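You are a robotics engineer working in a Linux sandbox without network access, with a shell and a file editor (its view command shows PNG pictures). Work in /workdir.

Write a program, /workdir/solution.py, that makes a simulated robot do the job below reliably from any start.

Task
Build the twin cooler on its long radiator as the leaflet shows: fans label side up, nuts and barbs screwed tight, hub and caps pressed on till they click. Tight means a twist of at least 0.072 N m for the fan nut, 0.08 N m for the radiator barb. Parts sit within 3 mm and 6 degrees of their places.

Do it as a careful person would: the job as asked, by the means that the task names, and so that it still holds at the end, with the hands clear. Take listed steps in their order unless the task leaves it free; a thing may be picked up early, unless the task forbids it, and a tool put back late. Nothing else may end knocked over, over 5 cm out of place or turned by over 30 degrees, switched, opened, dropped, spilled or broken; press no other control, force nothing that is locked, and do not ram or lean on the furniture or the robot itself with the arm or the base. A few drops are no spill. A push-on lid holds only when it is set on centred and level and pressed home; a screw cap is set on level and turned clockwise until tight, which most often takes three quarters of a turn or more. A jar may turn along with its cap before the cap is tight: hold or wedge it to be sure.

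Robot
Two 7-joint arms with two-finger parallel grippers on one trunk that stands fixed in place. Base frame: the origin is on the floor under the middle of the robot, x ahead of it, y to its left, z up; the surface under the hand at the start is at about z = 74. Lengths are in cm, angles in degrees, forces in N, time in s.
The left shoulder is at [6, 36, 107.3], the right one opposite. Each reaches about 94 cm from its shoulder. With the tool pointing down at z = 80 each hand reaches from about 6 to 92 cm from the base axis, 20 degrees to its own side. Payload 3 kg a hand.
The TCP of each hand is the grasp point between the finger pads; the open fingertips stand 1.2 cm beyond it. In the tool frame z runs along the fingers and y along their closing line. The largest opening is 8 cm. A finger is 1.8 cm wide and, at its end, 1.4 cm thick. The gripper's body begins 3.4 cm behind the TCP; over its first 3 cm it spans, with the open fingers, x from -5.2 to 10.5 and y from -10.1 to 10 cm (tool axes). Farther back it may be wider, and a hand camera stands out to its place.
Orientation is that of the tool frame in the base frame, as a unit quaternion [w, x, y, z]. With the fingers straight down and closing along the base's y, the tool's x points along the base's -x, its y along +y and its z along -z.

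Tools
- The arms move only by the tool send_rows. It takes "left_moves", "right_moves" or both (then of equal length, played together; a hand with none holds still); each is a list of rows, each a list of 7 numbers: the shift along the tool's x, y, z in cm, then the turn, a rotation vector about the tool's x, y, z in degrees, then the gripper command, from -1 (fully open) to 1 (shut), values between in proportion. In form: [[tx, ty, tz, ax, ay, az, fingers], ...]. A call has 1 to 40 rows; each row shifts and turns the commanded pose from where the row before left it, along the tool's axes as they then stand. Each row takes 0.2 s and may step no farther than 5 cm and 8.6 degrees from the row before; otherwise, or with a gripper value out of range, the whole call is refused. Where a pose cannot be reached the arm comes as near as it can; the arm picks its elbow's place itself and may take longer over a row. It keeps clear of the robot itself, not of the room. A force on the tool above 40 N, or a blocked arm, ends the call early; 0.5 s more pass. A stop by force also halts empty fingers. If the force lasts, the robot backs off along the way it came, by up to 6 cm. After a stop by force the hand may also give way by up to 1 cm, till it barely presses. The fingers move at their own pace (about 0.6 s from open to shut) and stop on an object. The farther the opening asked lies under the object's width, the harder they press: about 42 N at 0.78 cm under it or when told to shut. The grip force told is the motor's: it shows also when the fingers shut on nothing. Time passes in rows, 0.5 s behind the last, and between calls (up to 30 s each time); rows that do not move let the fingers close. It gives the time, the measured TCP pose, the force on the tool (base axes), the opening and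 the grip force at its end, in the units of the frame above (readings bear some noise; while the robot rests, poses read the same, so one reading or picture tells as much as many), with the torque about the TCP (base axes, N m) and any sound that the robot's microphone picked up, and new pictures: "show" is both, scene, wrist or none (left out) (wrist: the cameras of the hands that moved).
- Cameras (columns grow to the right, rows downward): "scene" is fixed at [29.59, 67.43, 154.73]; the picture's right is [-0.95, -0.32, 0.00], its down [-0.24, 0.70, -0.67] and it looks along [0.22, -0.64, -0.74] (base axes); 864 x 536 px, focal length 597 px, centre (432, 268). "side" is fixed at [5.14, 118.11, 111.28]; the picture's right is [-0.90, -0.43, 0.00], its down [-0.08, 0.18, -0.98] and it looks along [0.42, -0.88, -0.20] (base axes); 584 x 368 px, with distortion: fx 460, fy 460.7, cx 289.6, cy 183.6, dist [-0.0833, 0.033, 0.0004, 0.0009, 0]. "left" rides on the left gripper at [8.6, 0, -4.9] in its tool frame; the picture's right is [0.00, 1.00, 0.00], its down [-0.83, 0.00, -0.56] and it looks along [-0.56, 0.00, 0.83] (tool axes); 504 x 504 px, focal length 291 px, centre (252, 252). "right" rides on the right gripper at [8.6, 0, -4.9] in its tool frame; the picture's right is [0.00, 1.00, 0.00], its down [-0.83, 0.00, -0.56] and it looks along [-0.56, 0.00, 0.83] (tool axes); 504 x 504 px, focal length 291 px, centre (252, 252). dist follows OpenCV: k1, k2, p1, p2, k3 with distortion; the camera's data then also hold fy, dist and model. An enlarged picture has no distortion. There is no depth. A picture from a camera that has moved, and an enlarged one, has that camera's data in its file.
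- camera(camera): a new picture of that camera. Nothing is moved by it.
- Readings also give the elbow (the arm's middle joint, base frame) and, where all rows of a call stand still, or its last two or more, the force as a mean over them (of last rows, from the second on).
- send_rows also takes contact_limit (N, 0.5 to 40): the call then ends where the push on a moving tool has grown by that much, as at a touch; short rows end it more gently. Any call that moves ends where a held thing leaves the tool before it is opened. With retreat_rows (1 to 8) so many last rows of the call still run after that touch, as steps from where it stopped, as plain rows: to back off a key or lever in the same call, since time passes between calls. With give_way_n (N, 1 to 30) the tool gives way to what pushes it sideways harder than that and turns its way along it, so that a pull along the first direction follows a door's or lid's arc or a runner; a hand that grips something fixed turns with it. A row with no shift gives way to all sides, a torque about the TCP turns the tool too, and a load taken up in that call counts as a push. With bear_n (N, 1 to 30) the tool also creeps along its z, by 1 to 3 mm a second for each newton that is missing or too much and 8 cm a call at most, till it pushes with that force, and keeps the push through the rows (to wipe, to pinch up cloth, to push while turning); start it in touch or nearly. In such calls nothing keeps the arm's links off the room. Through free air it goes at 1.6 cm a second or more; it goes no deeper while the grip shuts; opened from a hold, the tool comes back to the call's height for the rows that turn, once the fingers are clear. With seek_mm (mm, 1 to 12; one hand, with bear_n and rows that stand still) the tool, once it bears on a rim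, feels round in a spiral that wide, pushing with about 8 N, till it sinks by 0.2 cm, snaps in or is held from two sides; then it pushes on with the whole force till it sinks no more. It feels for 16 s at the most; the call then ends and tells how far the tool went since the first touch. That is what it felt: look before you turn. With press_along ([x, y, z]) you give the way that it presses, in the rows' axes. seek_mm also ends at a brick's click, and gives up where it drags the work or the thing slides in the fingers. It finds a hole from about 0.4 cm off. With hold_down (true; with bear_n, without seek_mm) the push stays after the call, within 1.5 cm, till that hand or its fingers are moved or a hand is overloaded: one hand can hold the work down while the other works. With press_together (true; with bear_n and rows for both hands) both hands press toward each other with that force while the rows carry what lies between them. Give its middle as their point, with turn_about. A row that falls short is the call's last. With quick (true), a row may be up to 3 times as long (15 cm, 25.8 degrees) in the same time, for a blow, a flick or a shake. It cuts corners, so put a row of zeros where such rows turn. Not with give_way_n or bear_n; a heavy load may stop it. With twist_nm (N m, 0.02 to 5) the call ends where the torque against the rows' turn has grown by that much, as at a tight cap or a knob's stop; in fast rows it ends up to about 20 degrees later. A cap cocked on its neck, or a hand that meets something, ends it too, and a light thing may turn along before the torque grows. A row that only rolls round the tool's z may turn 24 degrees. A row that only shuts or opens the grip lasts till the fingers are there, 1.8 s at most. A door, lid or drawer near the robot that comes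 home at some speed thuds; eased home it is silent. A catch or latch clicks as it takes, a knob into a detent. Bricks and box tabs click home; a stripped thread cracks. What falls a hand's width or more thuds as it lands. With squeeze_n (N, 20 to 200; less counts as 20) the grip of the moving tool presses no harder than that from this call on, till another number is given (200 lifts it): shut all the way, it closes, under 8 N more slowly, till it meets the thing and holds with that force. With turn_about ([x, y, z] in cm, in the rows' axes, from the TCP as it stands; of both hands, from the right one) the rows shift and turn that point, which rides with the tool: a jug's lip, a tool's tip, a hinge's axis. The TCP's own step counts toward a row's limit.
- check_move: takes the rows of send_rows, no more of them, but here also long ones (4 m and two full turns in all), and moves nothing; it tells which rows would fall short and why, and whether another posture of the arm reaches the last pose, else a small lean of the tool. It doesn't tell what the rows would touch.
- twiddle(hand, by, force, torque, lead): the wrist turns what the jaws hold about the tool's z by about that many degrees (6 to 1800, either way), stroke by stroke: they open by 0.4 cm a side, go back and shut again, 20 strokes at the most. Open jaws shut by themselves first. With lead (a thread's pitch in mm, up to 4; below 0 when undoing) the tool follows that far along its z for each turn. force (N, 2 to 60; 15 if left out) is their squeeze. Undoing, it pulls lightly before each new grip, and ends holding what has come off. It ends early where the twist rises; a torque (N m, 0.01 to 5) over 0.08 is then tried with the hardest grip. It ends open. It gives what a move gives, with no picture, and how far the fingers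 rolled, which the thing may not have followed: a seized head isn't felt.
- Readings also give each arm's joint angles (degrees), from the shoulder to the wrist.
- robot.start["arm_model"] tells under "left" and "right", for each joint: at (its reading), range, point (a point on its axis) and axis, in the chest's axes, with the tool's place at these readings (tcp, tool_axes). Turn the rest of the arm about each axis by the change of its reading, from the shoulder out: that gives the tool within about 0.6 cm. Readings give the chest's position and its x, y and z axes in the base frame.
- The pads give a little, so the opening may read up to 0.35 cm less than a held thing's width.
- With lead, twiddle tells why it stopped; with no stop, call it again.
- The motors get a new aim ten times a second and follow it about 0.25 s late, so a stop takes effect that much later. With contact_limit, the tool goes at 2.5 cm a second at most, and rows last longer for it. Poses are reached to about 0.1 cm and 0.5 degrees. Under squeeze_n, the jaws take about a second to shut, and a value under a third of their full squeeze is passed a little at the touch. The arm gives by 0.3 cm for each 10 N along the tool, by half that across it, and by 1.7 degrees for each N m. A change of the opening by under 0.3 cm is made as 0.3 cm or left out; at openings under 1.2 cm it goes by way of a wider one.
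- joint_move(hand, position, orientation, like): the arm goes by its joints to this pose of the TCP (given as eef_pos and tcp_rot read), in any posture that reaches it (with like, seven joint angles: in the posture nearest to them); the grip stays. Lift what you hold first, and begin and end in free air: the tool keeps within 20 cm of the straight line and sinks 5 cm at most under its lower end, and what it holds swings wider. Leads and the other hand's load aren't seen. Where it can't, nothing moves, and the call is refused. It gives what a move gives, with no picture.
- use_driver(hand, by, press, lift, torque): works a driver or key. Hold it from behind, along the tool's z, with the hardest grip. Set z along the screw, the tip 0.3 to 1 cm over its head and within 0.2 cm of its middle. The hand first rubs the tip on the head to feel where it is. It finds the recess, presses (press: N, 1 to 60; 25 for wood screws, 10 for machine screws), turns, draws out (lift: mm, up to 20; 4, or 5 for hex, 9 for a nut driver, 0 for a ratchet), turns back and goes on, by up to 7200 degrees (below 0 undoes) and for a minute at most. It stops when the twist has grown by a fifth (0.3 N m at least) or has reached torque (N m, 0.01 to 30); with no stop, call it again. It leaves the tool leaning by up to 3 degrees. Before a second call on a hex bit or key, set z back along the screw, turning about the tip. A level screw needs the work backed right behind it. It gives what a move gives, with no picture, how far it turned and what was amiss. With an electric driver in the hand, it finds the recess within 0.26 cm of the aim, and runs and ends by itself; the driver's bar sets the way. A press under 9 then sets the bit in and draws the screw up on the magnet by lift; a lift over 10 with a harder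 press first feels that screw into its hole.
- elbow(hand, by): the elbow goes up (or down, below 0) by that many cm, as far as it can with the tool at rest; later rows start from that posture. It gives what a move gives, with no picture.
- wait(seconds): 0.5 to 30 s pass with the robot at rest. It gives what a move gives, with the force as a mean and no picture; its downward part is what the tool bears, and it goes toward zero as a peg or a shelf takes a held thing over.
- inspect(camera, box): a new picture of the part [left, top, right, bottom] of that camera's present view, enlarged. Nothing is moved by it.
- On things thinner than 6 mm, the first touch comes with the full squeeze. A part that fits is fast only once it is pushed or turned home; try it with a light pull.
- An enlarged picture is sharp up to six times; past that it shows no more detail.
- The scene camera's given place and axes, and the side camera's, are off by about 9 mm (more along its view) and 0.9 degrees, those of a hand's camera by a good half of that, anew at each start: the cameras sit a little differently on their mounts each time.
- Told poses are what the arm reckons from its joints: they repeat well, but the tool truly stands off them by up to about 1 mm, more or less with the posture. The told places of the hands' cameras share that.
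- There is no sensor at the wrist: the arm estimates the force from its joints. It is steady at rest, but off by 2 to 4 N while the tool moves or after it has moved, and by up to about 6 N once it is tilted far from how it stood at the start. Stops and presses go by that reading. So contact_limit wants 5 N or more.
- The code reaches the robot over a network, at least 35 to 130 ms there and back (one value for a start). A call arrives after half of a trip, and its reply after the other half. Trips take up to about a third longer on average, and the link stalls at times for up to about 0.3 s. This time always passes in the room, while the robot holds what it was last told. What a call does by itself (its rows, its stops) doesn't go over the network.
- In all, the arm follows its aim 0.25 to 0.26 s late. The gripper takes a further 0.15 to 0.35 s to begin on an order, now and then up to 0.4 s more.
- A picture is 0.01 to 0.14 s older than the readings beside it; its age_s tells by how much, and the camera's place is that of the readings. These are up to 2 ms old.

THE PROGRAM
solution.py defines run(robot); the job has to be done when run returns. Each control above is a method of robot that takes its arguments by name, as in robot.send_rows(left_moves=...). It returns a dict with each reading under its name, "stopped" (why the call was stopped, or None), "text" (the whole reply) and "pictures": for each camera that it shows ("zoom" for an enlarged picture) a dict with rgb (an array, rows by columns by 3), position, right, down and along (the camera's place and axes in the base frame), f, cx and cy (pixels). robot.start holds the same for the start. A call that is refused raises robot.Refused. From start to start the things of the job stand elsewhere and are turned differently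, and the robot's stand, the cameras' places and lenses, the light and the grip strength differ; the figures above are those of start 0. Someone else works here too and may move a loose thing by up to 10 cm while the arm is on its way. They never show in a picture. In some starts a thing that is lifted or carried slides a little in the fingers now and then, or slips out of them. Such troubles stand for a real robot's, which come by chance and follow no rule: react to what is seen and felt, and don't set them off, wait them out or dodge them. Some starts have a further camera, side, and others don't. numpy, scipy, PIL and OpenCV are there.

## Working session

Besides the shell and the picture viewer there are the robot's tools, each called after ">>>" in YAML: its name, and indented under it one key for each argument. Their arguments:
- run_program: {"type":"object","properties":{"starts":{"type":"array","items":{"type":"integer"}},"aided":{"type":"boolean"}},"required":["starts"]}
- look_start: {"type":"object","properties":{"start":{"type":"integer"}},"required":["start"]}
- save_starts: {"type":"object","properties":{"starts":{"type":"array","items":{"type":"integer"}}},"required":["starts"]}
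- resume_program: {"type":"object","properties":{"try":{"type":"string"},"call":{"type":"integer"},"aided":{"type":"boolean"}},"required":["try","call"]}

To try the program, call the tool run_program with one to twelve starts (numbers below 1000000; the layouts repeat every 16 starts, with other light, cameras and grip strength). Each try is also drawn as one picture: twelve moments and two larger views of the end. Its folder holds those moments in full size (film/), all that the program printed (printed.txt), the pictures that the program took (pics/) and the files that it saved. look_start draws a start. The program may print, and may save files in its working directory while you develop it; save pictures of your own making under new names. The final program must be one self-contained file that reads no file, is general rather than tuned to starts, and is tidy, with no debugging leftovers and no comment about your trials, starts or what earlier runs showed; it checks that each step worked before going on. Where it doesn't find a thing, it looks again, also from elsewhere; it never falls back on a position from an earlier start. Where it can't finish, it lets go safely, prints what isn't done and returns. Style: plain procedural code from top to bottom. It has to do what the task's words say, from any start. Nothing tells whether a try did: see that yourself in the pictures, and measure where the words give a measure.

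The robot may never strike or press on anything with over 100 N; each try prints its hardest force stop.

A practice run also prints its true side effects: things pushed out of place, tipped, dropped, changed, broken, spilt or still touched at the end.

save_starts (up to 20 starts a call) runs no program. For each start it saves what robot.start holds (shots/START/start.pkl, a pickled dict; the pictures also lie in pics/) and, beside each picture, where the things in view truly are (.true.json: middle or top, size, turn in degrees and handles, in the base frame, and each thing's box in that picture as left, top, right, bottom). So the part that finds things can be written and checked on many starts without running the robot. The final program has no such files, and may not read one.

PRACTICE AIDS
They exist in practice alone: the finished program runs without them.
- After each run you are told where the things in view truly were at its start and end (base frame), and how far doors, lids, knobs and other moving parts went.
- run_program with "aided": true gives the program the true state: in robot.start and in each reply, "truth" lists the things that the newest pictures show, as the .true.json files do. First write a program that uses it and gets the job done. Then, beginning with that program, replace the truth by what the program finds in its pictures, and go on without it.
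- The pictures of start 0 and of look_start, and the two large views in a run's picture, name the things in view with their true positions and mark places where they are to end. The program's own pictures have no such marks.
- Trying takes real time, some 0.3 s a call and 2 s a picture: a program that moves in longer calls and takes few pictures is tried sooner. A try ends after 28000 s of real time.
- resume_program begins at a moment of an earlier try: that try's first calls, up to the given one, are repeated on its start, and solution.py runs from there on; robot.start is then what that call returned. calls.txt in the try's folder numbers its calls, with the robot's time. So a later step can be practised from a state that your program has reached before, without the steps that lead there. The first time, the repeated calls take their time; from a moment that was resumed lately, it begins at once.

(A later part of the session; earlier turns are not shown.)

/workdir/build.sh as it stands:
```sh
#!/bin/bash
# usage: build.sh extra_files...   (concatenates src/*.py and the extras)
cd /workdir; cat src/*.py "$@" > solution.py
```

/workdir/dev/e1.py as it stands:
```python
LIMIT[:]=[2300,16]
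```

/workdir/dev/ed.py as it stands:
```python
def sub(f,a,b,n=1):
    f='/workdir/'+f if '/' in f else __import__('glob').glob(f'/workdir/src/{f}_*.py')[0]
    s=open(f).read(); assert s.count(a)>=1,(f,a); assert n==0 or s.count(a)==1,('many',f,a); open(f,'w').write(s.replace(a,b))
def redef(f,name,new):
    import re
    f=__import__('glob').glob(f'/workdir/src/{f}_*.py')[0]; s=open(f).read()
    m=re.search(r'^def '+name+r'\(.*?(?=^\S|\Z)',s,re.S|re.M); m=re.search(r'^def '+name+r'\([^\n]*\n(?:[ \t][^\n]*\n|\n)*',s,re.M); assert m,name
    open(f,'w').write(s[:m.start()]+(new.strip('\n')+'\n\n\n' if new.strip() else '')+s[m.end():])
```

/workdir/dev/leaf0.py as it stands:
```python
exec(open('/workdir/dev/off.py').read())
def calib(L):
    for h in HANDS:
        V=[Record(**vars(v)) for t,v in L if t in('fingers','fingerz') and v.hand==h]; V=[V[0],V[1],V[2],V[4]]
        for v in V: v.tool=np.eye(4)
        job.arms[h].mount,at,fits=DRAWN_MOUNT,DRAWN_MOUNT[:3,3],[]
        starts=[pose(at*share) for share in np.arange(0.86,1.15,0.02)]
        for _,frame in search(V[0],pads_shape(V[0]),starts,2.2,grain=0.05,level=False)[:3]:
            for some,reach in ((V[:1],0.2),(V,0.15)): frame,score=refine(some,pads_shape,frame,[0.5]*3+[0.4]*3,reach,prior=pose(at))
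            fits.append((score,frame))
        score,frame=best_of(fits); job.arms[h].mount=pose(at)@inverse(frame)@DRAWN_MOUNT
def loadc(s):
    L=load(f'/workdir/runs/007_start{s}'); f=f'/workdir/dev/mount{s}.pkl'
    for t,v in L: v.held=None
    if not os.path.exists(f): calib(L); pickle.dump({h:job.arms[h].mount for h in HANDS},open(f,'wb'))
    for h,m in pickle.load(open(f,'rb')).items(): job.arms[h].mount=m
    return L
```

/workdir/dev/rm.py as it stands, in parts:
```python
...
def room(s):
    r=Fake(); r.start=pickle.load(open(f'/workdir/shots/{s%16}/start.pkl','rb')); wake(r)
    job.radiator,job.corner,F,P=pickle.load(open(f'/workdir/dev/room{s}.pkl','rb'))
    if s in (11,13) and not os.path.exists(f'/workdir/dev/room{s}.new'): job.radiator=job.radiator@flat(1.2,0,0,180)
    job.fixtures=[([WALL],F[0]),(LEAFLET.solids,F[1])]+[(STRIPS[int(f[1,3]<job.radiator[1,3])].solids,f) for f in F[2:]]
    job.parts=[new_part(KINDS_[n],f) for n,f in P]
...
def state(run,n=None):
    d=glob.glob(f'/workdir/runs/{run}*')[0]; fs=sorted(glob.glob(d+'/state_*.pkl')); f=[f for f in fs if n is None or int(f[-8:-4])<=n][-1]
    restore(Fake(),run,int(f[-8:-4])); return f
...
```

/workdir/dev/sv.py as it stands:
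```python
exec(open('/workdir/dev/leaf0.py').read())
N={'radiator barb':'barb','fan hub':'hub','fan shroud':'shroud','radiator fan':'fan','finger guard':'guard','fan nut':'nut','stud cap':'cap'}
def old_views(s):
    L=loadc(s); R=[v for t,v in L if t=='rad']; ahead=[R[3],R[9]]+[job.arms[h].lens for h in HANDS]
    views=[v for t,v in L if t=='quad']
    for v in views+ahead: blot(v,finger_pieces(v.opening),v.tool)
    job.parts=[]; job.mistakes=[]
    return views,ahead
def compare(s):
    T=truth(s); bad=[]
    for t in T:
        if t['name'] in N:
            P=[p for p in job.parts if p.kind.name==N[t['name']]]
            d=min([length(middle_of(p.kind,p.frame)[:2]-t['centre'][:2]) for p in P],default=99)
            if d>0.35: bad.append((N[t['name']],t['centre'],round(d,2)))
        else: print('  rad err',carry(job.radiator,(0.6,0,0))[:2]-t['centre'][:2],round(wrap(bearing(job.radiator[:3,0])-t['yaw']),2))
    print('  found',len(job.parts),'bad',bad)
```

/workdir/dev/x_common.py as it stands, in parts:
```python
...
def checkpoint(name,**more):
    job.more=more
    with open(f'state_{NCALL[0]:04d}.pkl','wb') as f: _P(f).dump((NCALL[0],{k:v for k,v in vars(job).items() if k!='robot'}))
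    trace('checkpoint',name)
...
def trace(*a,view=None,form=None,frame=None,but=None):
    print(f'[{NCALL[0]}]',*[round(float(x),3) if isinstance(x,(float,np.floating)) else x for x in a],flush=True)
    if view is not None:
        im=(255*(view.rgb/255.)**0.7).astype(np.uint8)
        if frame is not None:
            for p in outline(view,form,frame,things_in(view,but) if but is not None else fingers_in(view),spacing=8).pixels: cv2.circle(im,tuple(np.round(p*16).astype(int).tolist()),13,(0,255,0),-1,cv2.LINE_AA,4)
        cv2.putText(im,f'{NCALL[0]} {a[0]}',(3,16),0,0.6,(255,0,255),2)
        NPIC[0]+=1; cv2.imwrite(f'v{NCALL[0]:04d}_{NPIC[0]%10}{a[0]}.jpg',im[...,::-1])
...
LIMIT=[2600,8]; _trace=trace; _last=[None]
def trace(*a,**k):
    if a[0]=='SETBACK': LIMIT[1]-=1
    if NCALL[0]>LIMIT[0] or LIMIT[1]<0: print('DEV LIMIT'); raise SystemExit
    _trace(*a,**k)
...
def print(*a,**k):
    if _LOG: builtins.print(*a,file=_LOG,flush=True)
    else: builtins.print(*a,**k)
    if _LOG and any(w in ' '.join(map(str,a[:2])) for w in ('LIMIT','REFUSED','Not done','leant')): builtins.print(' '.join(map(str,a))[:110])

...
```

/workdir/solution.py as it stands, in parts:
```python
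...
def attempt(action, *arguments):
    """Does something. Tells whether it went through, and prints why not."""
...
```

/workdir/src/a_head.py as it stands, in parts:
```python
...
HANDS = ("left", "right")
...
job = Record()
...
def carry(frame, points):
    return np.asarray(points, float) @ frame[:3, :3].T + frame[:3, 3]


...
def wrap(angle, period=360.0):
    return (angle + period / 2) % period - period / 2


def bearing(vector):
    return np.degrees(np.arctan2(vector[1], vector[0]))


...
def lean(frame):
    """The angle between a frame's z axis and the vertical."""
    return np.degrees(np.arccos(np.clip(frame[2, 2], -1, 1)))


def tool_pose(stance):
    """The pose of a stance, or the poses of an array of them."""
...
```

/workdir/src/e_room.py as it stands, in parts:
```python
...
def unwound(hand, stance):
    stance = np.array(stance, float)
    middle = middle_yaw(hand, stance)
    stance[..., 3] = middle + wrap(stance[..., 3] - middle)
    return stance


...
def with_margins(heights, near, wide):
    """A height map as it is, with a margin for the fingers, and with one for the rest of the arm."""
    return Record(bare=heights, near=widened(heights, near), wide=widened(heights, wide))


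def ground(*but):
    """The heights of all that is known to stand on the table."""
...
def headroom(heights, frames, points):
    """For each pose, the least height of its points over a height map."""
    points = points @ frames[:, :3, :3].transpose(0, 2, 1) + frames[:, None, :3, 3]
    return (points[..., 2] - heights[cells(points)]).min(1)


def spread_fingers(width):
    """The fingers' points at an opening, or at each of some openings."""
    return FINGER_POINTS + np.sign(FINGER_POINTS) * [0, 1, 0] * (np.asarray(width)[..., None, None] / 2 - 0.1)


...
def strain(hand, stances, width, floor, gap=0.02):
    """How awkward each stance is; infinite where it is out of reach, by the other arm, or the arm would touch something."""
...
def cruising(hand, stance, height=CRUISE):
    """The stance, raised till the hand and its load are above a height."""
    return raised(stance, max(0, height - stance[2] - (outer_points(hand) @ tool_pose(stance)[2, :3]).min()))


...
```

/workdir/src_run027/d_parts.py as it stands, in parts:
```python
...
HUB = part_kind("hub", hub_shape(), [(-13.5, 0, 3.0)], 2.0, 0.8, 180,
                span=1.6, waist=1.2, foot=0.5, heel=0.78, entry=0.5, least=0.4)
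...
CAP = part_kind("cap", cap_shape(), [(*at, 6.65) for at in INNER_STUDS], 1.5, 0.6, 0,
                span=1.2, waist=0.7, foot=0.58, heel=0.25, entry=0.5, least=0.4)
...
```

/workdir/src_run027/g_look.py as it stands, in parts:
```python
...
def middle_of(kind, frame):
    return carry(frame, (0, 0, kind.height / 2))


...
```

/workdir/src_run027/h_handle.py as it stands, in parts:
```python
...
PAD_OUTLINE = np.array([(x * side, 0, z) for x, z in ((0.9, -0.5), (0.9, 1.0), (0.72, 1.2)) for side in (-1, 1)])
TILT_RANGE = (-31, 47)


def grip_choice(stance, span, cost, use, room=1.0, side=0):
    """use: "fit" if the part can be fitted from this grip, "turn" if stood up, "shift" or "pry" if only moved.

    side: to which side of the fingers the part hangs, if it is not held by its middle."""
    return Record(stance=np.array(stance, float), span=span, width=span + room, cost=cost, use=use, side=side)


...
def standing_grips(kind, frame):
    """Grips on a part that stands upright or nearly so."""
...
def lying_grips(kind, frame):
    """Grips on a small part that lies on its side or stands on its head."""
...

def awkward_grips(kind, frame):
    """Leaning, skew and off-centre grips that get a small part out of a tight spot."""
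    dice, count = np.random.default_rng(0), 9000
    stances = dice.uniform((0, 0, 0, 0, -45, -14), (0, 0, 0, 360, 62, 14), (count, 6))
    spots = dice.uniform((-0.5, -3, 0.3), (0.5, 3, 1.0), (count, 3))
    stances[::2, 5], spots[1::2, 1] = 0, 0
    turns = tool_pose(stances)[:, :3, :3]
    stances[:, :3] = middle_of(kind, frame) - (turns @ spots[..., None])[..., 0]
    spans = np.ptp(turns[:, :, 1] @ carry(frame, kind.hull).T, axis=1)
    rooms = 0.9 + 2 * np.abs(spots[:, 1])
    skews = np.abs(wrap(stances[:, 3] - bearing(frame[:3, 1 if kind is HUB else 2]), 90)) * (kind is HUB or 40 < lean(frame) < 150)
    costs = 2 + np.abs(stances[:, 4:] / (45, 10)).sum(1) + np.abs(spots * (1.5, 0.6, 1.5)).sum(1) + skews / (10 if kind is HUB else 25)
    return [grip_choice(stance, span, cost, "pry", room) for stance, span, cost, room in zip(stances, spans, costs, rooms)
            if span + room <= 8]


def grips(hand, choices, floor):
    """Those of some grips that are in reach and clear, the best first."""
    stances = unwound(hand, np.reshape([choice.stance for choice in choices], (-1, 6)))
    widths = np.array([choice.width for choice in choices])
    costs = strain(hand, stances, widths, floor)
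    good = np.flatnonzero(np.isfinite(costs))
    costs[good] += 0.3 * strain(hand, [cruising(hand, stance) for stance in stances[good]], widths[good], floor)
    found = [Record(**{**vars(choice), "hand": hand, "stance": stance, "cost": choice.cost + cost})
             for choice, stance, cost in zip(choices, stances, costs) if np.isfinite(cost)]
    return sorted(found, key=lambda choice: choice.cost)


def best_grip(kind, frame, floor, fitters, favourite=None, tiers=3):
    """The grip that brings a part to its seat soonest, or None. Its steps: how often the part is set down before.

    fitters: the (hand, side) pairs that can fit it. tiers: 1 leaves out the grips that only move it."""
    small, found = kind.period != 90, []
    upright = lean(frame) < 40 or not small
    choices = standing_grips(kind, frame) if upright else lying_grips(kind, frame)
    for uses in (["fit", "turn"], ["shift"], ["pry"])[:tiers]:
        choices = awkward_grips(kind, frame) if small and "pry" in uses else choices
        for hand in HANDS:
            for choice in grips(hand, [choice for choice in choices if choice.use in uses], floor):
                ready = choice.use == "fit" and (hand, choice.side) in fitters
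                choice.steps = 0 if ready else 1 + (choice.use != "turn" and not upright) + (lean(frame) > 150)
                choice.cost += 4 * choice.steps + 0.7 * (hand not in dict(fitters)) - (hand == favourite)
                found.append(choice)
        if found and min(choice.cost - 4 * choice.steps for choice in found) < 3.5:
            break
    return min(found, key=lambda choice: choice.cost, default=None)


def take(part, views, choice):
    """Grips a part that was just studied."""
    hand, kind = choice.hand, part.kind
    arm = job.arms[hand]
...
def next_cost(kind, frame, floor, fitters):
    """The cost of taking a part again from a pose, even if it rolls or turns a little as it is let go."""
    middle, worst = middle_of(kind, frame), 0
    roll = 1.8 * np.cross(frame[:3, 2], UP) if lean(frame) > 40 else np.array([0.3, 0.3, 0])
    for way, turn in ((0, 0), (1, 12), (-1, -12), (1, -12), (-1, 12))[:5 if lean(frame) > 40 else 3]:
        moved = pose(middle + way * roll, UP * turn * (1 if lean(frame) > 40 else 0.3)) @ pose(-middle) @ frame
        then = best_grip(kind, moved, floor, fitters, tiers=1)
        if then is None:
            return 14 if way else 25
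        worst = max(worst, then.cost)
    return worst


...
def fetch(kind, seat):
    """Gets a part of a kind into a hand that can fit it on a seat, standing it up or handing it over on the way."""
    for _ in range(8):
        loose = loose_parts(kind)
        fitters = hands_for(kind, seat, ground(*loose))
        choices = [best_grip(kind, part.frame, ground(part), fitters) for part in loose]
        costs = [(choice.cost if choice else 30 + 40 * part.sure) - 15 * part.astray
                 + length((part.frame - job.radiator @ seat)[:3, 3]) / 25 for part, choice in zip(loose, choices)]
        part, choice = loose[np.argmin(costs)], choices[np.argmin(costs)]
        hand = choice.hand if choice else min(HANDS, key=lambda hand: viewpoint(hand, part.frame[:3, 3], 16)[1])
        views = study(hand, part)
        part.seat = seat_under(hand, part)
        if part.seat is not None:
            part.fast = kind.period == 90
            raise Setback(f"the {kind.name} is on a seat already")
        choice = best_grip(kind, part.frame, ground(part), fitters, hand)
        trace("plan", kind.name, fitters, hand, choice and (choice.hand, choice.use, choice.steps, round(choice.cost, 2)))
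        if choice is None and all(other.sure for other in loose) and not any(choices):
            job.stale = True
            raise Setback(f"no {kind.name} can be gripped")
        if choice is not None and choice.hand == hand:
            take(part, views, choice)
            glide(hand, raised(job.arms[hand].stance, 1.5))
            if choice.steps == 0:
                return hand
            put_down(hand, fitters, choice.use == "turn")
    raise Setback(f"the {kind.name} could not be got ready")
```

```bash
cd /workdir; cat > dev/t13c.py <<'EOF'
exec(open('/workdir/dev/rm.py').read())
def dense(kind,frame,count=150000):
    dice=np.random.default_rng(0)
    stances = dice.uniform((0, 0, 0, 0, -45, -14), (0, 0, 0, 360, 62, 14), (count, 6))
    stances[::2,5]=0
    spots=np.c_[dice.choice([-0.55,0,0.55],count),np.zeros(count),np.full(count,1.0)]
    along=dice.choice([-0.4,0.4],count)
    turns = tool_pose(stances)[:, :3, :3]
    stances[:, :3] = middle_of(kind, frame)+along[:,None]*frame[:3,2] - (turns @ spots[..., None])[..., 0]
    spans = np.ptp(turns[:, :, 1] @ carry(frame, kind.hull).T, axis=1)
    return [grip_choice(s,sp,c,'pry',1.3) for s,sp,c in zip(stances,spans,np.abs(spots).sum(1))],spots
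room(13); cf=[p for p in job.parts if p.kind is CAP and p.frame is not None and p.frame[0,3]>88][0].frame
for src in ('room','run'):
    if src=='room': room(13)
    else: state('024_start141')
    cap=[p for p in job.parts if p.kind is CAP and p.frame is not None and p.frame[0,3]>88][0]; print(cap.sure); cap.frame=cf
    ch,sp=dense(CAP,cap.frame)
    for m in (0.8,0.6,0.4,0.2,0):
        fl=with_margins(ground(cap).bare,0.2,m); t=time.time(); h='right'
        g=grips(h,ch,fl); print(src,m,h,len(g),[(x.stance.round(1).tolist(),round(float(x.cost),1)) for x in g[:3]],round(time.time()-t,1))
EOF
timeout 560 python3 dev/t13c.py; tail -30 runs/024_start141/log.txt | cut -c1-200
```

```text
False
room 0.8 right 0 [] 1.5
room 0.6 right 1 [([90.2, -26.1, 75.7, -120.4, 51.0, 0.0], 5.6)] 1.6
room 0.4 right 4 [([90.2, -26.1, 75.7, -122.2, 50.3, 0.0], 5.2), ([90.2, -26.1, 75.7, -120.4, 51.0, 0.0], 5.6), ([90.2, -26.0, 75.7, -119.1, 48.2, 0.0], 6.0)] 1.7
room 0.2 right 8 [([90.2, -26.1, 75.7, -123.0, 50.1, 0.0], 5.1), ([90.2, -26.1, 75.7, -122.2, 50.3, 0.0], 5.2), ([90.2, -26.0, 75.7, -120.8, 47.7, 0.0], 5.5)] 1.9
room 0 right 16 [([90.2, -26.0, 75.7, -125.1, 48.7, 0.0], 4.7), ([90.2, -26.0, 75.7, -124.8, 48.9, 0.0], 4.8), ([90.2, -26.0, 75.7, -123.6, 47.8, 0.0], 5.0)] 2.0
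False
run 0.8 right 0 [] 1.5
run 0.6 right 0 [] 1.6
run 0.4 right 0 [] 1.7
run 0.2 right 3 [([90.2, -26.1, 75.7, -120.4, 51.0, 0.0], 5.5), ([90.2, -26.0, 75.7, -119.1, 48.2, 0.0], 6.0), ([90.2, -26.0, 75.7, -118.5, 48.5, 0.0], 6.1)] 1.9
run 0 right 6 [([90.2, -26.0, 75.7, -120.8, 47.7, 0.0], 5.5), ([90.2, -26.1, 75.7, -120.4, 51.0, 0.0], 5.5), ([90.2, -26.0, 75.7, -120.3, 47.5, 0.0], 5.7)] 2.0
[907] twiddle 6.175 the twist at the wrist rose to the torque asked for 2 [-0.023 -0.016  0.058 -0.779 -0.084  0.139] 2.81
[909] checkpoint fit
[918] ends 0.658 0.434
[918] study nut 0.658 0.109 [79.013 30.139 73.89 ] 0.034
[918] study nut 0.658 0.109 [79.013 30.139 73.89 ] 0.034
[918] plan nut ['left', 'right'] left ('left', 'fit', 0, np.float64(-1.0))
[922] hover fit [ 79.012  30.14   75.69  -19.178  -0.026  -0.022] 0.709 [ 0.01  -0.006 -0.024  0.057  0.069 -0.882]
[925] shut 1.71 1.8 [-0.002 -0.032 -0.026]
[927] grip nut 0.775 [ 0.039 -0.008 -0.043 -0.393  0.082  0.543] 0.431
[932] grip nut 0.868 [-0.007  0.01   0.003  0.381  0.113 -0.132] 0.38
[937] radiator 5 0.48 [-0.03   0.072 -0.178  0.123  0.292  0.147] 73.853
[937] way left [ 68.873 -13.772  82.347  43.506  -0.427  -0.202] 280
[939] grip nut 0.862 [ 0.001  0.     0.    -0.02  -0.087 -0.34 ] 0.801
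[944] radiator 5 0.497 [ 0.003 -0.084  0.089 -0.926  0.107  0.281] 73.942
[946] set on nut 0.633 False [1.9, -0.8, -0.7]
[947] sought 0.633 [ 0.086  0.124  0.633  1.561  0.029 -0.337] ["left joints allow a turn about the tool's z of: [0.0, 0.0]", 'the left tool went since the first touch: [0.12, 0.15, -0.01]']
[949] grip nut 0.849 [ 0.061  0.015 -0.007  1.322  0.277 -0.196] 0.141
[954] radiator 5 0.359 [-0.174  0.1   -0.117  0.717 -0.311  0.676] 73.825
[956] NOT ARRIVED left [-0.007  0.263 -1.422 -0.034  0.213 -0.606] [1.1, 1.5, -2.2] ['time: 1870.1', 'left hand out of reach, approached as far as the arm can: row 1 (row 1: the arm is stretched; shor
[956] set on nut 1.029 False [1.1, 1.5, -2.2]
[957] sought 0.849 [ 0.107  0.313  0.848  0.605  0.221 -0.334] ["left joints allow a turn about the tool's z of: [0.0, -10.0]", 'the left tool went since the first touch: [0.25, 0.17, 0.0]']
[959] grip nut 0.846 [-0.002 -0.002 -0.006 -0.28   0.242 -0.026] 1.036
[964] radiator 5 0.211 [-0.167  0.048  0.322 -0.027 -0.268 -0.813] 74.148
[964] SETBACK the radiator is not where it was
[965] TRUE [('diator', [64.3, -2.7, 77.7], -92.0), ('an nut', [70.0, 8.9, 81.5], -137.0), ('an nut', [58.6, -13.2, 81.5], 63.0), ('an nut', [59.5, 9.3, 81.5], 127.0), ('an nut', [69.2, -12.9, 82.6], 2
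[966] SETBACK there is no free way for the left hand
[967] SETBACK there is no free way for the left hand
[968] SETBACK there is no free way for the left hand
Not done: 1 of 4 of the nuts not fitted.
Not done: 4 of 4 of the caps not fitted.
```

```bash
cd /workdir; cat dev/ed.py; cat > /tmp/e.py <<'EOF'
exec(open('/workdir/dev/ed.py').read())
redef('h','awkward_grips','''def awkward_grips(kind, frame, nips=False):
    """Leaning, skew and off-centre grips that get a small part out of a tight spot.

    nips: many more grips, with just the pads' corners, anywhere from the part's middle to near its ends."""
    dice, count = np.random.default_rng(0), 150000 if nips else 9000
    stances = dice.uniform((0, 0, 0, 0, -45, -14), (0, 0, 0, 360, 62, 14), (count, 6))
    spots = dice.uniform((-0.5, -3, 0.3), (0.5, 3, 1.0), (count, 3))
    along = dice.uniform(-1, 1, count) * (kind.height / 2 - 0.3) * nips
    stances[::2, 5], spots[1::2, 1] = 0, 0
    if nips:
        stances[:, 5], spots = 0, np.sign(spots) * (0.55, 0, 1.0)
    turns = tool_pose(stances)[:, :3, :3]
    stances[:, :3] = middle_of(kind, frame) + np.outer(along, frame[:3, 2]) - (turns @ spots[..., None])[..., 0]
    spans = np.ptp(turns[:, :, 1] @ carry(frame, kind.hull).T, axis=1)
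    rooms = 0.9 + 2 * np.abs(spots[:, 1]) + np.abs(along)
    skews = np.abs(wrap(stances[:, 3] - bearing(frame[:3, 1 if kind is HUB else 2]), 90)) * (kind is HUB or 40 < lean(frame) < 150)
    costs = 2 + np.abs(stances[:, 4:] / (45, 10)).sum(1) + np.abs(spots * (1.5, 0.6, 1.5)).sum(1) + 4 * np.abs(along)
    return [grip_choice(stance, span, cost, "pry", room)
            for stance, span, cost, room in zip(stances, spans, costs + skews / (10 if kind is HUB else 25), rooms) if span + room <= 8]
''')
redef('h','grips','''def grips(hand, choices, floor):
    """Those of some grips that are in reach and clear, also as the fingers close, the best first."""
    stances = unwound(hand, np.reshape([choice.stance for choice in choices], (-1, 6)))
    widths, spans = np.reshape([(choice.width, choice.span) for choice in choices], (-1, 2)).T
    costs = strain(hand, stances, widths, floor)
    good = np.flatnonzero(np.isfinite(costs))
    costs[good] += 0.3 * strain(hand, [cruising(hand, stance) for stance in stances[good]], widths[good], floor)
    for index in good:
        if headroom(floor.bare, tool_pose(stances[[index]]), np.vstack(spread_fingers(np.arange(spans[index], widths[index], 1.2)))) < 0:
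            costs[index] = np.inf
    found = [Record(**{**vars(choice), "hand": hand, "stance": stance, "cost": choice.cost + cost})
             for choice, stance, cost in zip(choices, stances, costs) if np.isfinite(cost)]
    return sorted(found, key=lambda choice: choice.cost)
''')
redef('h','best_grip','''def best_grip(kind, frame, floor, fitters, favourite=None, tiers=3):
    """The grip that brings a part to its seat soonest, or None. Its steps: how often the part is set down before.

    fitters: the (hand, side) pairs that can fit it. tiers: 1 leaves out the grips that only move it, and
    5 falls back on nips for which the hand keeps less and less margin."""
    small, found = kind.period != 90, []
    upright = lean(frame) < 40 or not small
    choices = standing_grips(kind, frame) if upright else lying_grips(kind, frame)
    for tier, uses in enumerate((["fit", "turn"], ["shift"], ["pry"], ["pry"], ["pry"])[:tiers]):
        if small and tier in (2, 3):
            choices = awkward_grips(kind, frame, nips=tier == 3)
        if tier > 2:
            floor = with_margins(floor.bare, 0.2, 0.4 * (4 - tier))
        for hand in HANDS:
            for choice in grips(hand, [choice for choice in choices if choice.use in uses], floor):
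                ready = choice.use == "fit" and (hand, choice.side) in fitters
                choice.steps = 0 if ready else 1 + (choice.use != "turn" and not upright) + (lean(frame) > 150)
                choice.cost += 4 * choice.steps + 0.7 * (hand not in dict(fitters)) - (hand == favourite)
                found.append(choice)
        if found and (tier > 1 or min(choice.cost - 4 * choice.steps for choice in found) < 3.5):
            break
    return min(found, key=lambda choice: choice.cost, default=None)
''')
sub('h','''        choices = [best_grip(kind, part.frame, ground(part), fitters) for part in loose]
''','''        choices = [best_grip(kind, part.frame, ground(part), fitters) for part in loose]
        tiers = 3 if any(choices) else 5
''')
sub('h','''        choice = best_grip(kind, part.frame, ground(part), fitters, hand)
''','''        choice = best_grip(kind, part.frame, ground(part), fitters, hand, tiers)
''')
EOF
python3 /tmp/e.py; grep -n "def fetch" -A32 src/h_handle.py
```

```text
def sub(f,a,b,n=1):
    f='/workdir/'+f if '/' in f else __import__('glob').glob(f'/workdir/src/{f}_*.py')[0]
    s=open(f).read(); assert s.count(a)>=1,(f,a); assert n==0 or s.count(a)==1,('many',f,a); open(f,'w').write(s.replace(a,b))
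def redef(f,name,new):
    import re
    f=__import__('glob').glob(f'/workdir/src/{f}_*.py')[0]; s=open(f).read()
    m=re.search(r'^def '+name+r'\(.*?(?=^\S|\Z)',s,re.S|re.M); m=re.search(r'^def '+name+r'\([^\n]*\n(?:[ \t][^\n]*\n|\n)*',s,re.M); assert m,name
    open(f,'w').write(s[:m.start()]+(new.strip('\n')+'\n\n\n' if new.strip() else '')+s[m.end():])
294:def fetch(kind, seat):
295-    """Gets a part of a kind into a hand that can fit it on a seat, standing it up or handing it over on the way."""
296-    for _ in range(8):
297-        loose = loose_parts(kind)
298-        fitters = hands_for(kind, seat, ground(*loose))
299-        choices = [best_grip(kind, part.frame, ground(part), fitters) for part in loose]
300-        tiers = 3 if any(choices) else 5
301-        costs = [(choice.cost if choice else 30 + 40 * part.sure) - 15 * part.astray
302-                 + length((part.frame - job.radiator @ seat)[:3, 3]) / 25 for part, choice in zip(loose, choices)]
303-        part, choice = loose[np.argmin(costs)], choices[np.argmin(costs)]
304-        hand = choice.hand if choice else min(HANDS, key=lambda hand: viewpoint(hand, part.frame[:3, 3], 16)[1])
305-        views = study(hand, part)
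306-        part.seat = seat_under(hand, part)
307-        if part.seat is not None:
308-            part.fast = kind.period == 90
309-            raise Setback(f"the {kind.name} is on a seat already")
310-        choice = best_grip(kind, part.frame, ground(part), fitters, hand, tiers)
311-        trace("plan", kind.name, fitters, hand, choice and (choice.hand, choice.use, choice.steps, round(choice.cost, 2)))
312-        if choice is None and all(other.sure for other in loose) and not any(choices):
313-            job.stale = True
314-            raise Setback(f"no {kind.name} can be gripped")
315-        if choice is not None and choice.hand == hand:
316-            take(part, views, choice)
317-            glide(hand, raised(job.arms[hand].stance, 1.5))
318-            if choice.steps == 0:
319-                return hand
320-            put_down(hand, fitters, choice.use == "turn")
321-    raise Setback(f"the {kind.name} could not be got ready")
322-
323-
```

```bash
cd /workdir; cat > /tmp/e.py <<'EOF'
exec(open('/workdir/dev/ed.py').read())
sub('h','''        tiers = 3 if any(choices) else 5
''','')
sub('h','fitters, hand, tiers)','fitters, hand)')
redef('h','best_grip','''def best_grip(kind, frame, floor, fitters, favourite=None, tiers=GRIP_TIERS):
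    """The grip that brings a part to its seat soonest, or None. Its steps: how often the part is set down before.

    fitters: the (hand, side) pairs that can fit it."""
    small, found = kind.period != 90, []
    upright = lean(frame) < 40 or not small
    choices = standing_grips(kind, frame) if upright else lying_grips(kind, frame)
    for uses, margin in tiers:
        if small and "pry" in uses:
            choices = awkward_grips(kind, frame, nips=margin is not None)
        if margin is not None:
            floor = with_margins(floor.bare, 0.2, margin)
        for hand in HANDS:
            for choice in grips(hand, [choice for choice in choices if choice.use in uses], floor):
                ready = choice.use == "fit" and (hand, choice.side) in fitters
                choice.steps = 0 if ready else 1 + (choice.use != "turn" and not upright) + (lean(frame) > 150)
                choice.cost += 4 * choice.steps + 0.7 * (hand not in dict(fitters)) - (hand == favourite)
                found.append(choice)
        if found and ("pry" in uses or min(choice.cost - 4 * choice.steps for choice in found) < 3.5):
            break
    return min(found, key=lambda choice: choice.cost, default=None)
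''')
sub('h','''TILT_RANGE = (-31, 47)
''','''TILT_RANGE = (-31, 47)

# The uses of the grips that are tried in turn, and the slimmer margin that the arm keeps for them as a last resort.
GRIP_TIERS = ((("fit", "turn"), None), (("shift",), None), (("pry",), None),
              (("fit", "shift", "pry"), 0.4), (("fit", "shift", "pry"), 0.0))
''')
sub('h','fitters, tiers=1)','fitters, tiers=GRIP_TIERS[:1])')
EOF
python3 /tmp/e.py; ./build.sh dev/x_common.py dev/e1.py; grep -n "src\|solution" dev/leaf0.py | head -3; (timeout 560 python3 dev/plan.py 13 7 0 1 2 3 4 > /tmp/p1.txt 2>&1 &  timeout 560 python3 dev/plan.py 5 6 8 9 11 12 14 15 152 > /tmp/p2.txt 2>&1; wait); cat /tmp/p1.txt /tmp/p2.txt
```

```text
start 13  barb rl:rs2/0.2 r:rs2/1.9;  hub rl:lt1/1.2;  shroud l-l+r+r-:rf0/0.4 l+r+r-l-:lf0/0.5;  fan lr:lf0/0.2 lr:rf0/0.6;  guard lr:rf0/3.3 lr:rs1/1.2;  nut rl:lf0/0.8 lr:lt2/0.6 rl:lt2/0.4 r:lt2/1.4;
    PRY cap [ 90.521 -26.039] [  90.038  -25.668   75.65  -120.2     51.222    0.   ] 1.76 2.7
  cap lr:rt1/2.2 lr:rs2/0.2 lr:rs2/1.0 lr:rp2/11.1;16
start 7  barb r:rs2/1.9 r:rs2/2.9;  hub lr:ls2/4.6;  shroud r+r-l+:lf0/0.4 r+r-:rf0/1.1;  fan rl:rf0/0.0 r:rs1/4.3;  guard rl:rf0/0.6 r:rs1/0.9;  nut lr:lf0/0.0 rl:lf0/0.7 r:rf0/2.8 r:lt2/1.4;  cap rl:rt1/1.9 r:rs2/1.2 r:rs2/0.2 r:rs2/1.7;5
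start 0  barb lr:rt1/2.0 lr:rt2/1.0;  hub r:lt1/3.2;  shroud l-l+r+r-:rf0/0.6 l+l-r+r-:lf0/0.5;  fan rl:rf0/0.7 lr:lf0/0.5;  guard rl:rf0/2.4 lr:rs1/1.2;  nut r:lf1/1.8 rl:ls1/1.9 rl:lt2/0.3 lr:lt2/0.3;  cap r:rt1/2.9 lr:rs2/2.2 rl:rs2/2.4 lr:rs2/5.6;5
start 1  barb r:rs2/1.3 r:rs2/2.4;  hub lr:lt1/2.0;  shroud l+r+r-l-:lf0/0.3 r+r-l+:rf0/1.0;  fan lr:lf0/0.1 r:rf0/0.4;  guard lr:rf0/0.2 r:rs1/1.0;  nut lr:lf0/0.0 lr:lf0/0.4 r:rf0/3.8 r:rf0/4.8;  cap rl:rs2/0.2 r:rs2/1.3 rl:rs2/1.8 r:rs2/2.7;5
start 2
    PRY barb [ 55.46  -49.108] [ 54.069 -49.239  75.883 -81.712 -11.019  -1.758] 2.93 3.83
  barb rl:rt1/1.9 rl:rp2/5.4;  hub rl:lt1/2.9;  shroud r+l-l+r-:rf0/1.8 l-r+l+r-:rs1/1.8;  fan rl:lf0/1.0 lr:rf0/0.3;  guard rl:lf0/4.0 lr:ls1/1.7;  nut rl:lf0/0.2 rl:lf0/0.5 rl:lt2/0.4 rl:lt2/1.2;  cap lr:rs2/0.7 lr:rs2/2.8 lr:rs2/2.5 lr:rs2/2.1;5
start 3  barb rl:rt1/3.0 rl:rs2/0.6;  hub rl:ls2/1.7;  shroud r+l-l+r-:lf0/1.3 l-l+r+r-:lf0/1.6;  fan rl:lf0/0.8 lr:rf0/0.8;  guard rl:ls1/1.4 lr:rs1/1.6;  nut rl:lf0/0.8 rl:lt2/0.6 lr:lt2/0.4 rl:lt2/0.3;  cap lr:rs2/1.4 lr:rs2/2.3 lr:rs2/3.5 lr:rs2/3.4;8
start 4  barb r:rs2/0.7 r:rt1/2.0;  hub lr:lt1/0.5;  shroud l+l-r+r-:lf0/0.3 r+r-l+:rf0/0.9;  fan lr:lf0/0.3 rl:rf0/0.0;  guard lr:lf0/1.1 rl:rf0/0.9;  nut rl:lf0/0.0 lr:lf0/0.0 rl:lf0/1.0 r:lf1/1.5;  cap lr:rs2/0.6 rl:rs2/2.4 lr:rs2/1.8 rl:rs2/3.6;4
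start 5
    PRY barb [ 82.414 -44.58 ] [ 80.905 -44.753  75.515  86.368 -17.102   0.   ] 3.05 4.16
  barb r:rt1/1.8 r:rp2/4.4;  hub lr:lt1/4.2;  shroud l-r+l+r-:rf0/1.0 r+r-l+:lf0/4.1;  fan lr:rf0/0.5 rl:rf0/0.7;  guard lr:rf0/3.5 rl:rs1/1.6;  nut lr:rf0/0.0 lr:lf0/2.6 rl:ls1/1.5 r:lt2/1.1;  cap rl:rt1/1.5 rl:rt1/2.4 rl:rs2/0.4 rl:rs2/2.2;5
start 6  barb rl:rs2/0.8 rl:rs2/0.5;  hub rl:rs2/1.7;  shroud r+l-l+r-:rf0/1.1 l-l+r+r-:rs1/1.2;  fan rl:lf0/1.0 lr:lf0/5.3;  guard rl:ls1/1.8 lr:rs1/2.1;  nut rl:ls1/0.9 rl:lt2/0.3 rl:lt2/1.0 rl:lt2/1.2;  cap lr:rt1/1.7 lr:rs2/1.3 lr:rs2/1.8 lr:rs2/4.5;5
start 8  barb r:rs2/1.8 r:rs2/3.6;  hub lr:lt1/1.0;  shroud l-r+l+r-:lf0/1.2 r+r-:rs1/1.7;  fan lr:rf0/0.0 rl:rf0/0.8;  guard lr:rf0/1.6 rl:rs1/1.3;  nut lr:lf0/0.0 lr:lf0/0.9 r:rf0/3.6 r:lt1/2.9;  cap rl:rt1/1.3 rl:rs2/1.3 rl:rs2/4.1 rl:rs2/5.1;9
start 9  barb l:lt1/3.6 lr:rs2/2.4;  hub r:ls2/0.9;  shroud r-r+l-l+:lf0/0.3 l-l+r-:rf0/0.3;  fan rl:lf0/0.1 lr:rs1/2.0;  guard rl:rf0/2.3 lr:rs1/1.0;  nut r:rf0/0.1 rl:lf0/0.7 l:lf0/1.1 lr:lt2/0.3;  cap r:rt1/0.4 rl:rs2/0.3 r:rs2/2.1;4
start 11  barb rl:rt1/1.0 r:rt1/3.6;  hub rl:ls2/0.2;  shroud l+l-r+r-:rf0/0.6 l+r+r-l-:lf0/0.4;  fan lr:lf0/0.4 lr:rf0/0.3;  guard lr:rf0/1.2 lr:rf0/2.9;  nut rl:lt2/0.5 lr:lt2/0.8 rl:lt2/1.7 r:ls2/2.0;  cap lr:rf0/0.0 lr:rs2/1.9 lr:rt1/1.1 lr:rs2/4.3;6
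start 12  barb r:rt1/2.4 r:rs2/2.8;  hub lr:lt1/1.6;  shroud r+r-l+:lf0/0.8 r+r-:rs1/1.2;  fan rl:rf0/0.0 r:rf0/0.6;  guard rl:rf0/0.7 r:rs1/1.1;  nut lr:rf0/3.4 lr:ls1/1.2 r:rt2/1.0 r:lt2/1.1;  cap rl:rt1/1.3 r:rt1/2.8 r:rt1/4.1 r:rs2/0.6;5
start 14  barb r:rt1/1.7 r:rt2/1.3;  hub rl:ls2/0.6;  shroud l+l-r+r-:lf0/0.4 r+r-l+:lf0/2.6;  fan rl:lf0/0.2 rl:rf0/0.7;  guard rl:rf0/0.7 rl:rs1/1.2;  nut rl:lf0/0.0 rl:lf0/1.0 rl:lt2/0.3 r:lt2/1.3;  cap lr:rf0/0.0 rl:rt1/1.9 lr:rs2/0.4 r:rs2/2.0;4
start 15  barb rl:rt1/1.4 rl:rt1/2.0;  hub rl:lt1/0.8;  shroud r+l-l+r-:lf0/1.7 l-r+l+r-:rf0/2.8;  fan rl:rf0/0.6 lr:lf0/1.1;  guard rl:rs1/1.6 lr:ls1/1.8;  nut rl:lf0/0.5 rl:lf0/0.6 rl:lt2/1.1 rl:lt2/0.8;  cap lr:rt1/0.5 lr:rt1/1.8 lr:rs2/2.8 lr:rs2/4.0;7
start 152  barb r:rs2/1.8 r:rs2/3.6;  hub lr:lt1/1.0;  shroud l-r+l+r-:lf0/1.1 r+r-:rs1/1.7;  fan lr:rf0/0.0 rl:rf0/0.8;  guard lr:rf0/1.6 rl:rs1/1.2;  nut lr:lf0/0.0 lr:lf0/0.9 r:lt1/2.9 r:lt2/1.0;  cap rl:rt1/1.3 rl:rs2/1.3 rl:rs2/4.1 rl:rs2/5.0;8
```

```bash
cd /workdir; cat > dev/p13.py <<'EOF'
LIMIT[:]=[260,5]
class Done(Exception): pass
_lp=loose_parts; _pd=put_down
def loose_parts(kind):
    L=_lp(kind); trace('caps',[middle_of(kind,p.frame).round(1).tolist() for p in L])
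    return [max(L,key=lambda p:p.frame[0,3])]
def put_down(*a):
    _pd(*a); raise Done
def build():
    try:
        for _ in range(4):
            checkpoint('fit')
            attempt(fetch,CAP,CAP.seats[0])
            for hand in HANDS: any(attempt(free_hand, hand) for _ in range(3))
    except Done: print('DEV LIMIT done')
EOF
./build.sh dev/x_common.py dev/e1.py dev/p13.py; python3 -c "import ast;ast.parse(open('solution.py').read())"
```

```text
(no output)
```

>>> run_program:
  starts: [13,29,45]

```text
start 13: the program ran to its end; ended at 138 s after 95 calls; force stops 0; side effects: none; picture: runs/028_start13/film.png
truly, at the start (base frame, cm): long radiator middle [63.7, -2.8, 77.7], turned -94.0 degrees; fan shroud middle [45.8, 3.7, 74.5], turned -89.0 degrees; radiator fan middle [67.2, 21.5, 75.2], turned -176.0 degrees; finger guard middle [45.1, 20.4, 74.7], turned 123.0 degrees; fan shroud middle [45.6, -12.4, 74.5], turned -96.0 degrees; radiator fan middle [60.6, -28.3, 75.2], turned -92.0 degrees; finger guard middle [42.7, -28.4, 74.7], turned 164.0 degrees; radiator barb middle [80.2, -40.2, 75.0], turned -2.0 degrees; radiator barb middle [57.4, -42.9, 75.0], turned -13.0 degrees; fan hub middle [54.9, 36.8, 75.0], turned 90.0 degrees; fan nut middle [58.0, 26.0, 74.8], turned -101.0 degrees; fan nut middle [38.9, 36.1, 74.8], turned 115.0 degrees; fan nut middle [80.1, 34.2, 74.8], turned -34.0 degrees; fan nut middle [79.0, 30.2, 74.8], turned -21.0 degrees; stud cap middle [79.8, -28.4, 74.6], turned -73.0 degrees; stud cap middle [90.2, -25.1, 74.6], turned 108.0 degrees
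truly, at the end (base frame, cm): long radiator middle [63.7, -2.8, 77.7], turned -94.0 degrees; fan shroud middle [45.8, 3.7, 74.5], turned -89.0 degrees; radiator fan middle [67.2, 21.5, 75.2], turned -176.0 degrees; finger guard middle [45.1, 20.4, 74.7], turned 123.0 degrees; fan shroud middle [45.6, -12.4, 74.5], turned -96.0 degrees; radiator fan middle [60.6, -28.3, 75.2], turned -92.0 degrees; finger guard middle [41.8, -25.6, 74.7], turned 164.0 degrees; radiator barb middle [80.2, -40.2, 75.0], turned -2.0 degrees; radiator barb middle [57.4, -42.9, 75.0], turned -13.0 degrees; fan hub middle [54.9, 36.8, 75.0], turned 90.0 degrees; fan nut middle [58.0, 26.0, 74.8], turned -101.0 degrees; fan nut middle [38.9, 36.1, 74.8], turned 115.0 degrees; fan nut middle [80.1, 34.2, 74.8], turned -34.0 degrees; fan nut middle [79.0, 30.2, 74.8], turned -21.0 degrees; stud cap middle [79.8, -28.4, 74.6], turned -73.0 degrees; stud cap middle [50.1, -34.0, 74.6], turned 21.0 degrees
[74] REFUSED right [ 73.88  -37.798  91.91  100.     39.     -0.577] [  6.471  33.104   0.     97.717 -48.371 
[75] REFUSED right [ 73.88  -37.798  91.91  100.     39.     -0.577] [  6.471  33.104   0.     97.717 -48.371 
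[78] REFUSED right [ 73.88  -37.798  95.91  100.     39.     -0.577] [  6.783  29.617  -0.     97.441 -46.574 
[81] REFUSED right [ 73.88  -37.798 101.91  100.     39.     -0.577] [  7.274  25.243  -0.     95.665 -44.133 
[83] REFUSED right [ 73.88  -37.798 108.91  100.     39.     -0.577] [  7.873  21.594   0.     91.433 -41.795 
DEV LIMIT done
Not done: 2 of 2 of the barbs not fitted.
Not done: 1 of 1 of the hubs not fitted.
Not done: 2 of 2 of the shrouds not fitted.
Not done: 2 of 2 of the fans not fitted.
Not done: 2 of 2 of the guards not fitted.
Not done: 4 of 4 of the nuts not fitted.
Not done: 4 of 4 of the caps not fitted.

start 29: the program ran to its end; ended at 141 s after 95 calls; force stops 0; side effects: none; picture: runs/028_start29/film.png
truly, at the start (base frame, cm): long radiator middle [63.7, -2.8, 77.7], turned -94.0 degrees; fan shroud middle [45.8, 3.7, 74.5], turned -89.0 degrees; radiator fan middle [67.2, 21.5, 75.2], turned -176.0 degrees; finger guard middle [45.1, 20.4, 74.7], turned 123.0 degrees; fan shroud middle [45.6, -12.4, 74.5], turned -96.0 degrees; radiator fan middle [60.6, -28.3, 75.2], turned -92.0 degrees; finger guard middle [42.7, -28.4, 74.7], turned 164.0 degrees; radiator barb middle [80.1, -40.2, 75.0], turned -2.0 degrees; radiator barb middle [57.3, -43.0, 75.0], turned -13.0 degrees; fan hub middle [54.9, 36.8, 75.0], turned 90.0 degrees; fan nut middle [58.0, 26.0, 74.8], turned -101.0 degrees; fan nut middle [38.9, 36.1, 74.8], turned 115.0 degrees; fan nut middle [80.1, 34.2, 74.8], turned -34.0 degrees; fan nut middle [79.0, 30.2, 74.8], turned -21.0 degrees; stud cap middle [79.8, -28.4, 74.6], turned -73.0 degrees; stud cap middle [90.2, -25.1, 74.6], turned 107.0 degrees
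truly, at the end (base frame, cm): long radiator middle [63.7, -2.8, 77.7], turned -94.0 degrees; fan shroud middle [45.8, 3.7, 74.5], turned -89.0 degrees; radiator fan middle [67.2, 21.5, 75.2], turned -176.0 degrees; finger guard middle [45.1, 20.4, 74.7], turned 123.0 degrees; fan shroud middle [45.6, -12.4, 74.5], turned -96.0 degrees; radiator fan middle [60.6, -28.3, 75.2], turned -92.0 degrees; finger guard middle [42.7, -28.4, 74.7], turned 164.0 degrees; radiator barb middle [80.1, -40.2, 75.0], turned -2.0 degrees; radiator barb middle [57.3, -43.0, 75.0], turned -13.0 degrees; fan hub middle [54.9, 36.8, 75.0], turned 90.0 degrees; fan nut middle [58.0, 26.0, 74.8], turned -101.0 degrees; fan nut middle [38.9, 36.1, 74.8], turned 115.0 degrees; fan nut middle [80.1, 34.2, 74.8], turned -34.0 degrees; fan nut middle [79.0, 30.2, 74.8], turned -21.0 degrees; stud cap middle [79.8, -28.4, 74.6], turned -73.0 degrees; stud cap middle [50.0, -34.2, 74.6], turned 21.0 degrees
[74] REFUSED right [ 73.845 -37.656  91.932 100.     43.     -0.298] [  7.587  33.823   0.     97.199 -52.097 
[75] REFUSED right [ 73.845 -37.656  91.932 100.     43.     -0.298] [  7.587  33.823   0.     97.199 -52.097 
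[78] REFUSED right [ 73.845 -37.656  95.932 100.     43.     -0.298] [  7.88   30.288   0.     97.056 -50.397 
[81] REFUSED right [ 73.845 -37.656 101.932 100.     43.     -0.298] [  8.35   25.822   0.     95.506 -48.058 
[83] REFUSED right [ 73.845 -37.656 108.932 100.     43.     -0.298] [  8.933  22.033   0.     91.587 -45.784 
DEV LIMIT done
Not done: 2 of 2 of the barbs not fitted.
Not done: 1 of 1 of the hubs not fitted.
Not done: 2 of 2 of the shrouds not fitted.
Not done: 2 of 2 of the fans not fitted.
Not done: 2 of 2 of the guards not fitted.
Not done: 4 of 4 of the nuts not fitted.
Not done: 4 of 4 of the caps not fitted.

start 45: the program ran to its end; ended at 146 s after 96 calls; force stops 0; side effects: none; picture: runs/028_start45/film.png
truly, at the start (base frame, cm): long radiator middle [63.7, -2.8, 77.7], turned -94.0 degrees; fan shroud middle [45.8, 3.7, 74.5], turned -89.0 degrees; radiator fan middle [67.2, 21.5, 75.2], turned -176.0 degrees; finger guard middle [45.1, 20.4, 74.7], turned 123.0 degrees; fan shroud middle [45.6, -12.4, 74.5], turned -96.0 degrees; radiator fan middle [60.6, -28.3, 75.2], turned -92.0 degrees; finger guard middle [42.7, -28.4, 74.7], turned 164.0 degrees; radiator barb middle [80.2, -40.2, 75.0], turned -2.0 degrees; radiator barb middle [57.4, -42.9, 75.0], turned -13.0 degrees; fan hub middle [54.9, 36.8, 75.0], turned 90.0 degrees; fan nut middle [58.0, 26.0, 74.8], turned -101.0 degrees; fan nut middle [38.9, 36.1, 74.8], turned 115.0 degrees; fan nut middle [80.1, 34.2, 74.8], turned -34.0 degrees; fan nut middle [79.0, 30.2, 74.8], turned -21.0 degrees; stud cap middle [79.8, -28.4, 74.6], turned -73.0 degrees; stud cap middle [90.2, -25.1, 74.6], turned 108.0 degrees
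truly, at the end (base frame, cm): long radiator middle [63.7, -2.8, 77.7], turned -94.0 degrees; fan shroud middle [45.8, 3.7, 74.5], turned -89.0 degrees; radiator fan middle [67.2, 21.5, 75.2], turned -176.0 degrees; finger guard middle [45.1, 20.4, 74.7], turned 123.0 degrees; fan shroud middle [45.6, -12.4, 74.5], turned -96.0 degrees; radiator fan middle [60.6, -28.3, 75.2], turned -92.0 degrees; finger guard middle [42.7, -28.4, 74.7], turned 164.0 degrees; radiator barb middle [80.2, -40.2, 75.0], turned -2.0 degrees; radiator barb middle [57.4, -42.9, 75.0], turned -13.0 degrees; fan hub middle [54.9, 36.8, 75.0], turned 90.0 degrees; fan nut middle [58.0, 26.0, 74.8], turned -101.0 degrees; fan nut middle [38.9, 36.1, 74.8], turned 115.0 degrees; fan nut middle [80.1, 34.2, 74.8], turned -34.0 degrees; fan nut middle [79.0, 30.2, 74.8], turned -21.0 degrees; stud cap middle [79.8, -28.4, 74.6], turned -73.0 degrees; stud cap middle [50.1, -34.3, 74.6], turned -156.0 degrees
[75] REFUSED right [ 73.83  -37.51   91.945 100.     39.     -1.229] [  6.656  32.824  -0.     98.164 -48.68  
[76] REFUSED right [ 73.83  -37.51   91.945 100.     39.     -1.229] [  6.656  32.824  -0.     98.164 -48.68  
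[79] REFUSED right [ 73.83  -37.51   95.945 100.     39.     -1.229] [  6.97   29.325  -0.     97.898 -46.842 
[82] REFUSED right [ 73.83  -37.51  101.945 100.     39.     -1.229] [  7.464  24.929   0.     96.141 -44.344 
[84] REFUSED right [ 73.83  -37.51  108.945 100.     39.     -1.229] [  8.067  21.253  -0.     91.94  -41.946 
DEV LIMIT done
Not done: 2 of 2 of the barbs not fitted.
Not done: 1 of 1 of the hubs not fitted.
Not done: 2 of 2 of the shrouds not fitted.
Not done: 2 of 2 of the fans not fitted.
Not done: 2 of 2 of the guards not fitted.
Not done: 4 of 4 of the nuts not fitted.
Not done: 4 of 4 of the caps not fitted.
```

```bash
cd /workdir; sed -n '/plan cap/,$p' runs/028_start13/log.txt | cut -c1-420; sed -n '66,96p' runs/028_start13/calls.txt | cut -c1-200
```

```text
[61] plan cap [('left', 0), ('right', 0)] right ('right', 'pry', np.int64(2), np.float64(17.36))
[65] hover pry [  89.988  -25.525   75.628 -123.598   50.313    0.   ] 0.885 [-0.012 -0.047  0.045  0.418 -0.005  7.835]
[68] shut 1.64 1.761 [ 0.025 -0.014 -0.017]
[70] grip cap 0.906 [ 0.062 -0.081 -0.015 -0.276 -0.594 -0.397] 90.791
[74] REFUSED right [ 73.88  -37.798  91.91  100.     39.     -0.577] [  6.471  33.104   0.     97.717 -48.371  57.098 -63.096] it found no way there; nothing moved
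[75] REFUSED right [ 73.88  -37.798  91.91  100.     39.     -0.577] [  6.471  33.104   0.     97.717 -48.371  57.098 -63.096] it found no way there; nothing moved
[78] REFUSED right [ 73.88  -37.798  95.91  100.     39.     -0.577] [  6.783  29.617  -0.     97.441 -46.574  59.82  -66.157] it found no way there; nothing moved
[81] REFUSED right [ 73.88  -37.798 101.91  100.     39.     -0.577] [  7.274  25.243  -0.     95.665 -44.133  64.435 -70.783] it found no way there; nothing moved
[83] REFUSED right [ 73.88  -37.798 108.91  100.     39.     -0.577] [  7.873  21.594   0.     91.433 -41.795  70.57  -76.17 ] it found no way there; nothing moved
[83] SETBACK there is no free way for the right hand
[88] grip cap 0.899 [ 0.    -0.001  0.011 -0.083 -0.106  0.251] 94.781
[89] set [  49.923  -34.297   75.674 -120.      43.      -0.483] False [-0.3, 1.4, 1.8] 94.687
DEV LIMIT done
Not done: 2 of 2 of the barbs not fitted.
Not done: 1 of 1 of the hubs not fitted.
Not done: 2 of 2 of the shrouds not fitted.
Not done: 2 of 2 of the fans not fitted.
Not done: 2 of 2 of the guards not fitted.
Not done: 4 of 4 of the nuts not fitted.
Not done: 4 of 4 of the caps not fitted.
66 96.4 s send_rows
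67 97.5 s send_rows
68 98.7 s send_rows
69 98.8 s camera
70 98.9 s inspect
71 99.8 s send_rows
72 106.0 s send_rows
73 106.9 s send_rows
74 108.7 s send_rows
75 109.7 s send_rows
76 111.5 s send_rows
77 112.3 s send_rows
78 113.5 s send_rows
79 114.4 s send_rows
80 121.9 s joint_move
81 123.7 s send_rows
82 127.4 s send_rows
83 127.5 s inspect
84 129.0 s send_rows
85 130.2 s send_rows
86 131.0 s send_rows
87 132.2 s send_rows
88 132.9 s send_rows
89 135.9 s joint_move
90 137.6 s joint_move
```

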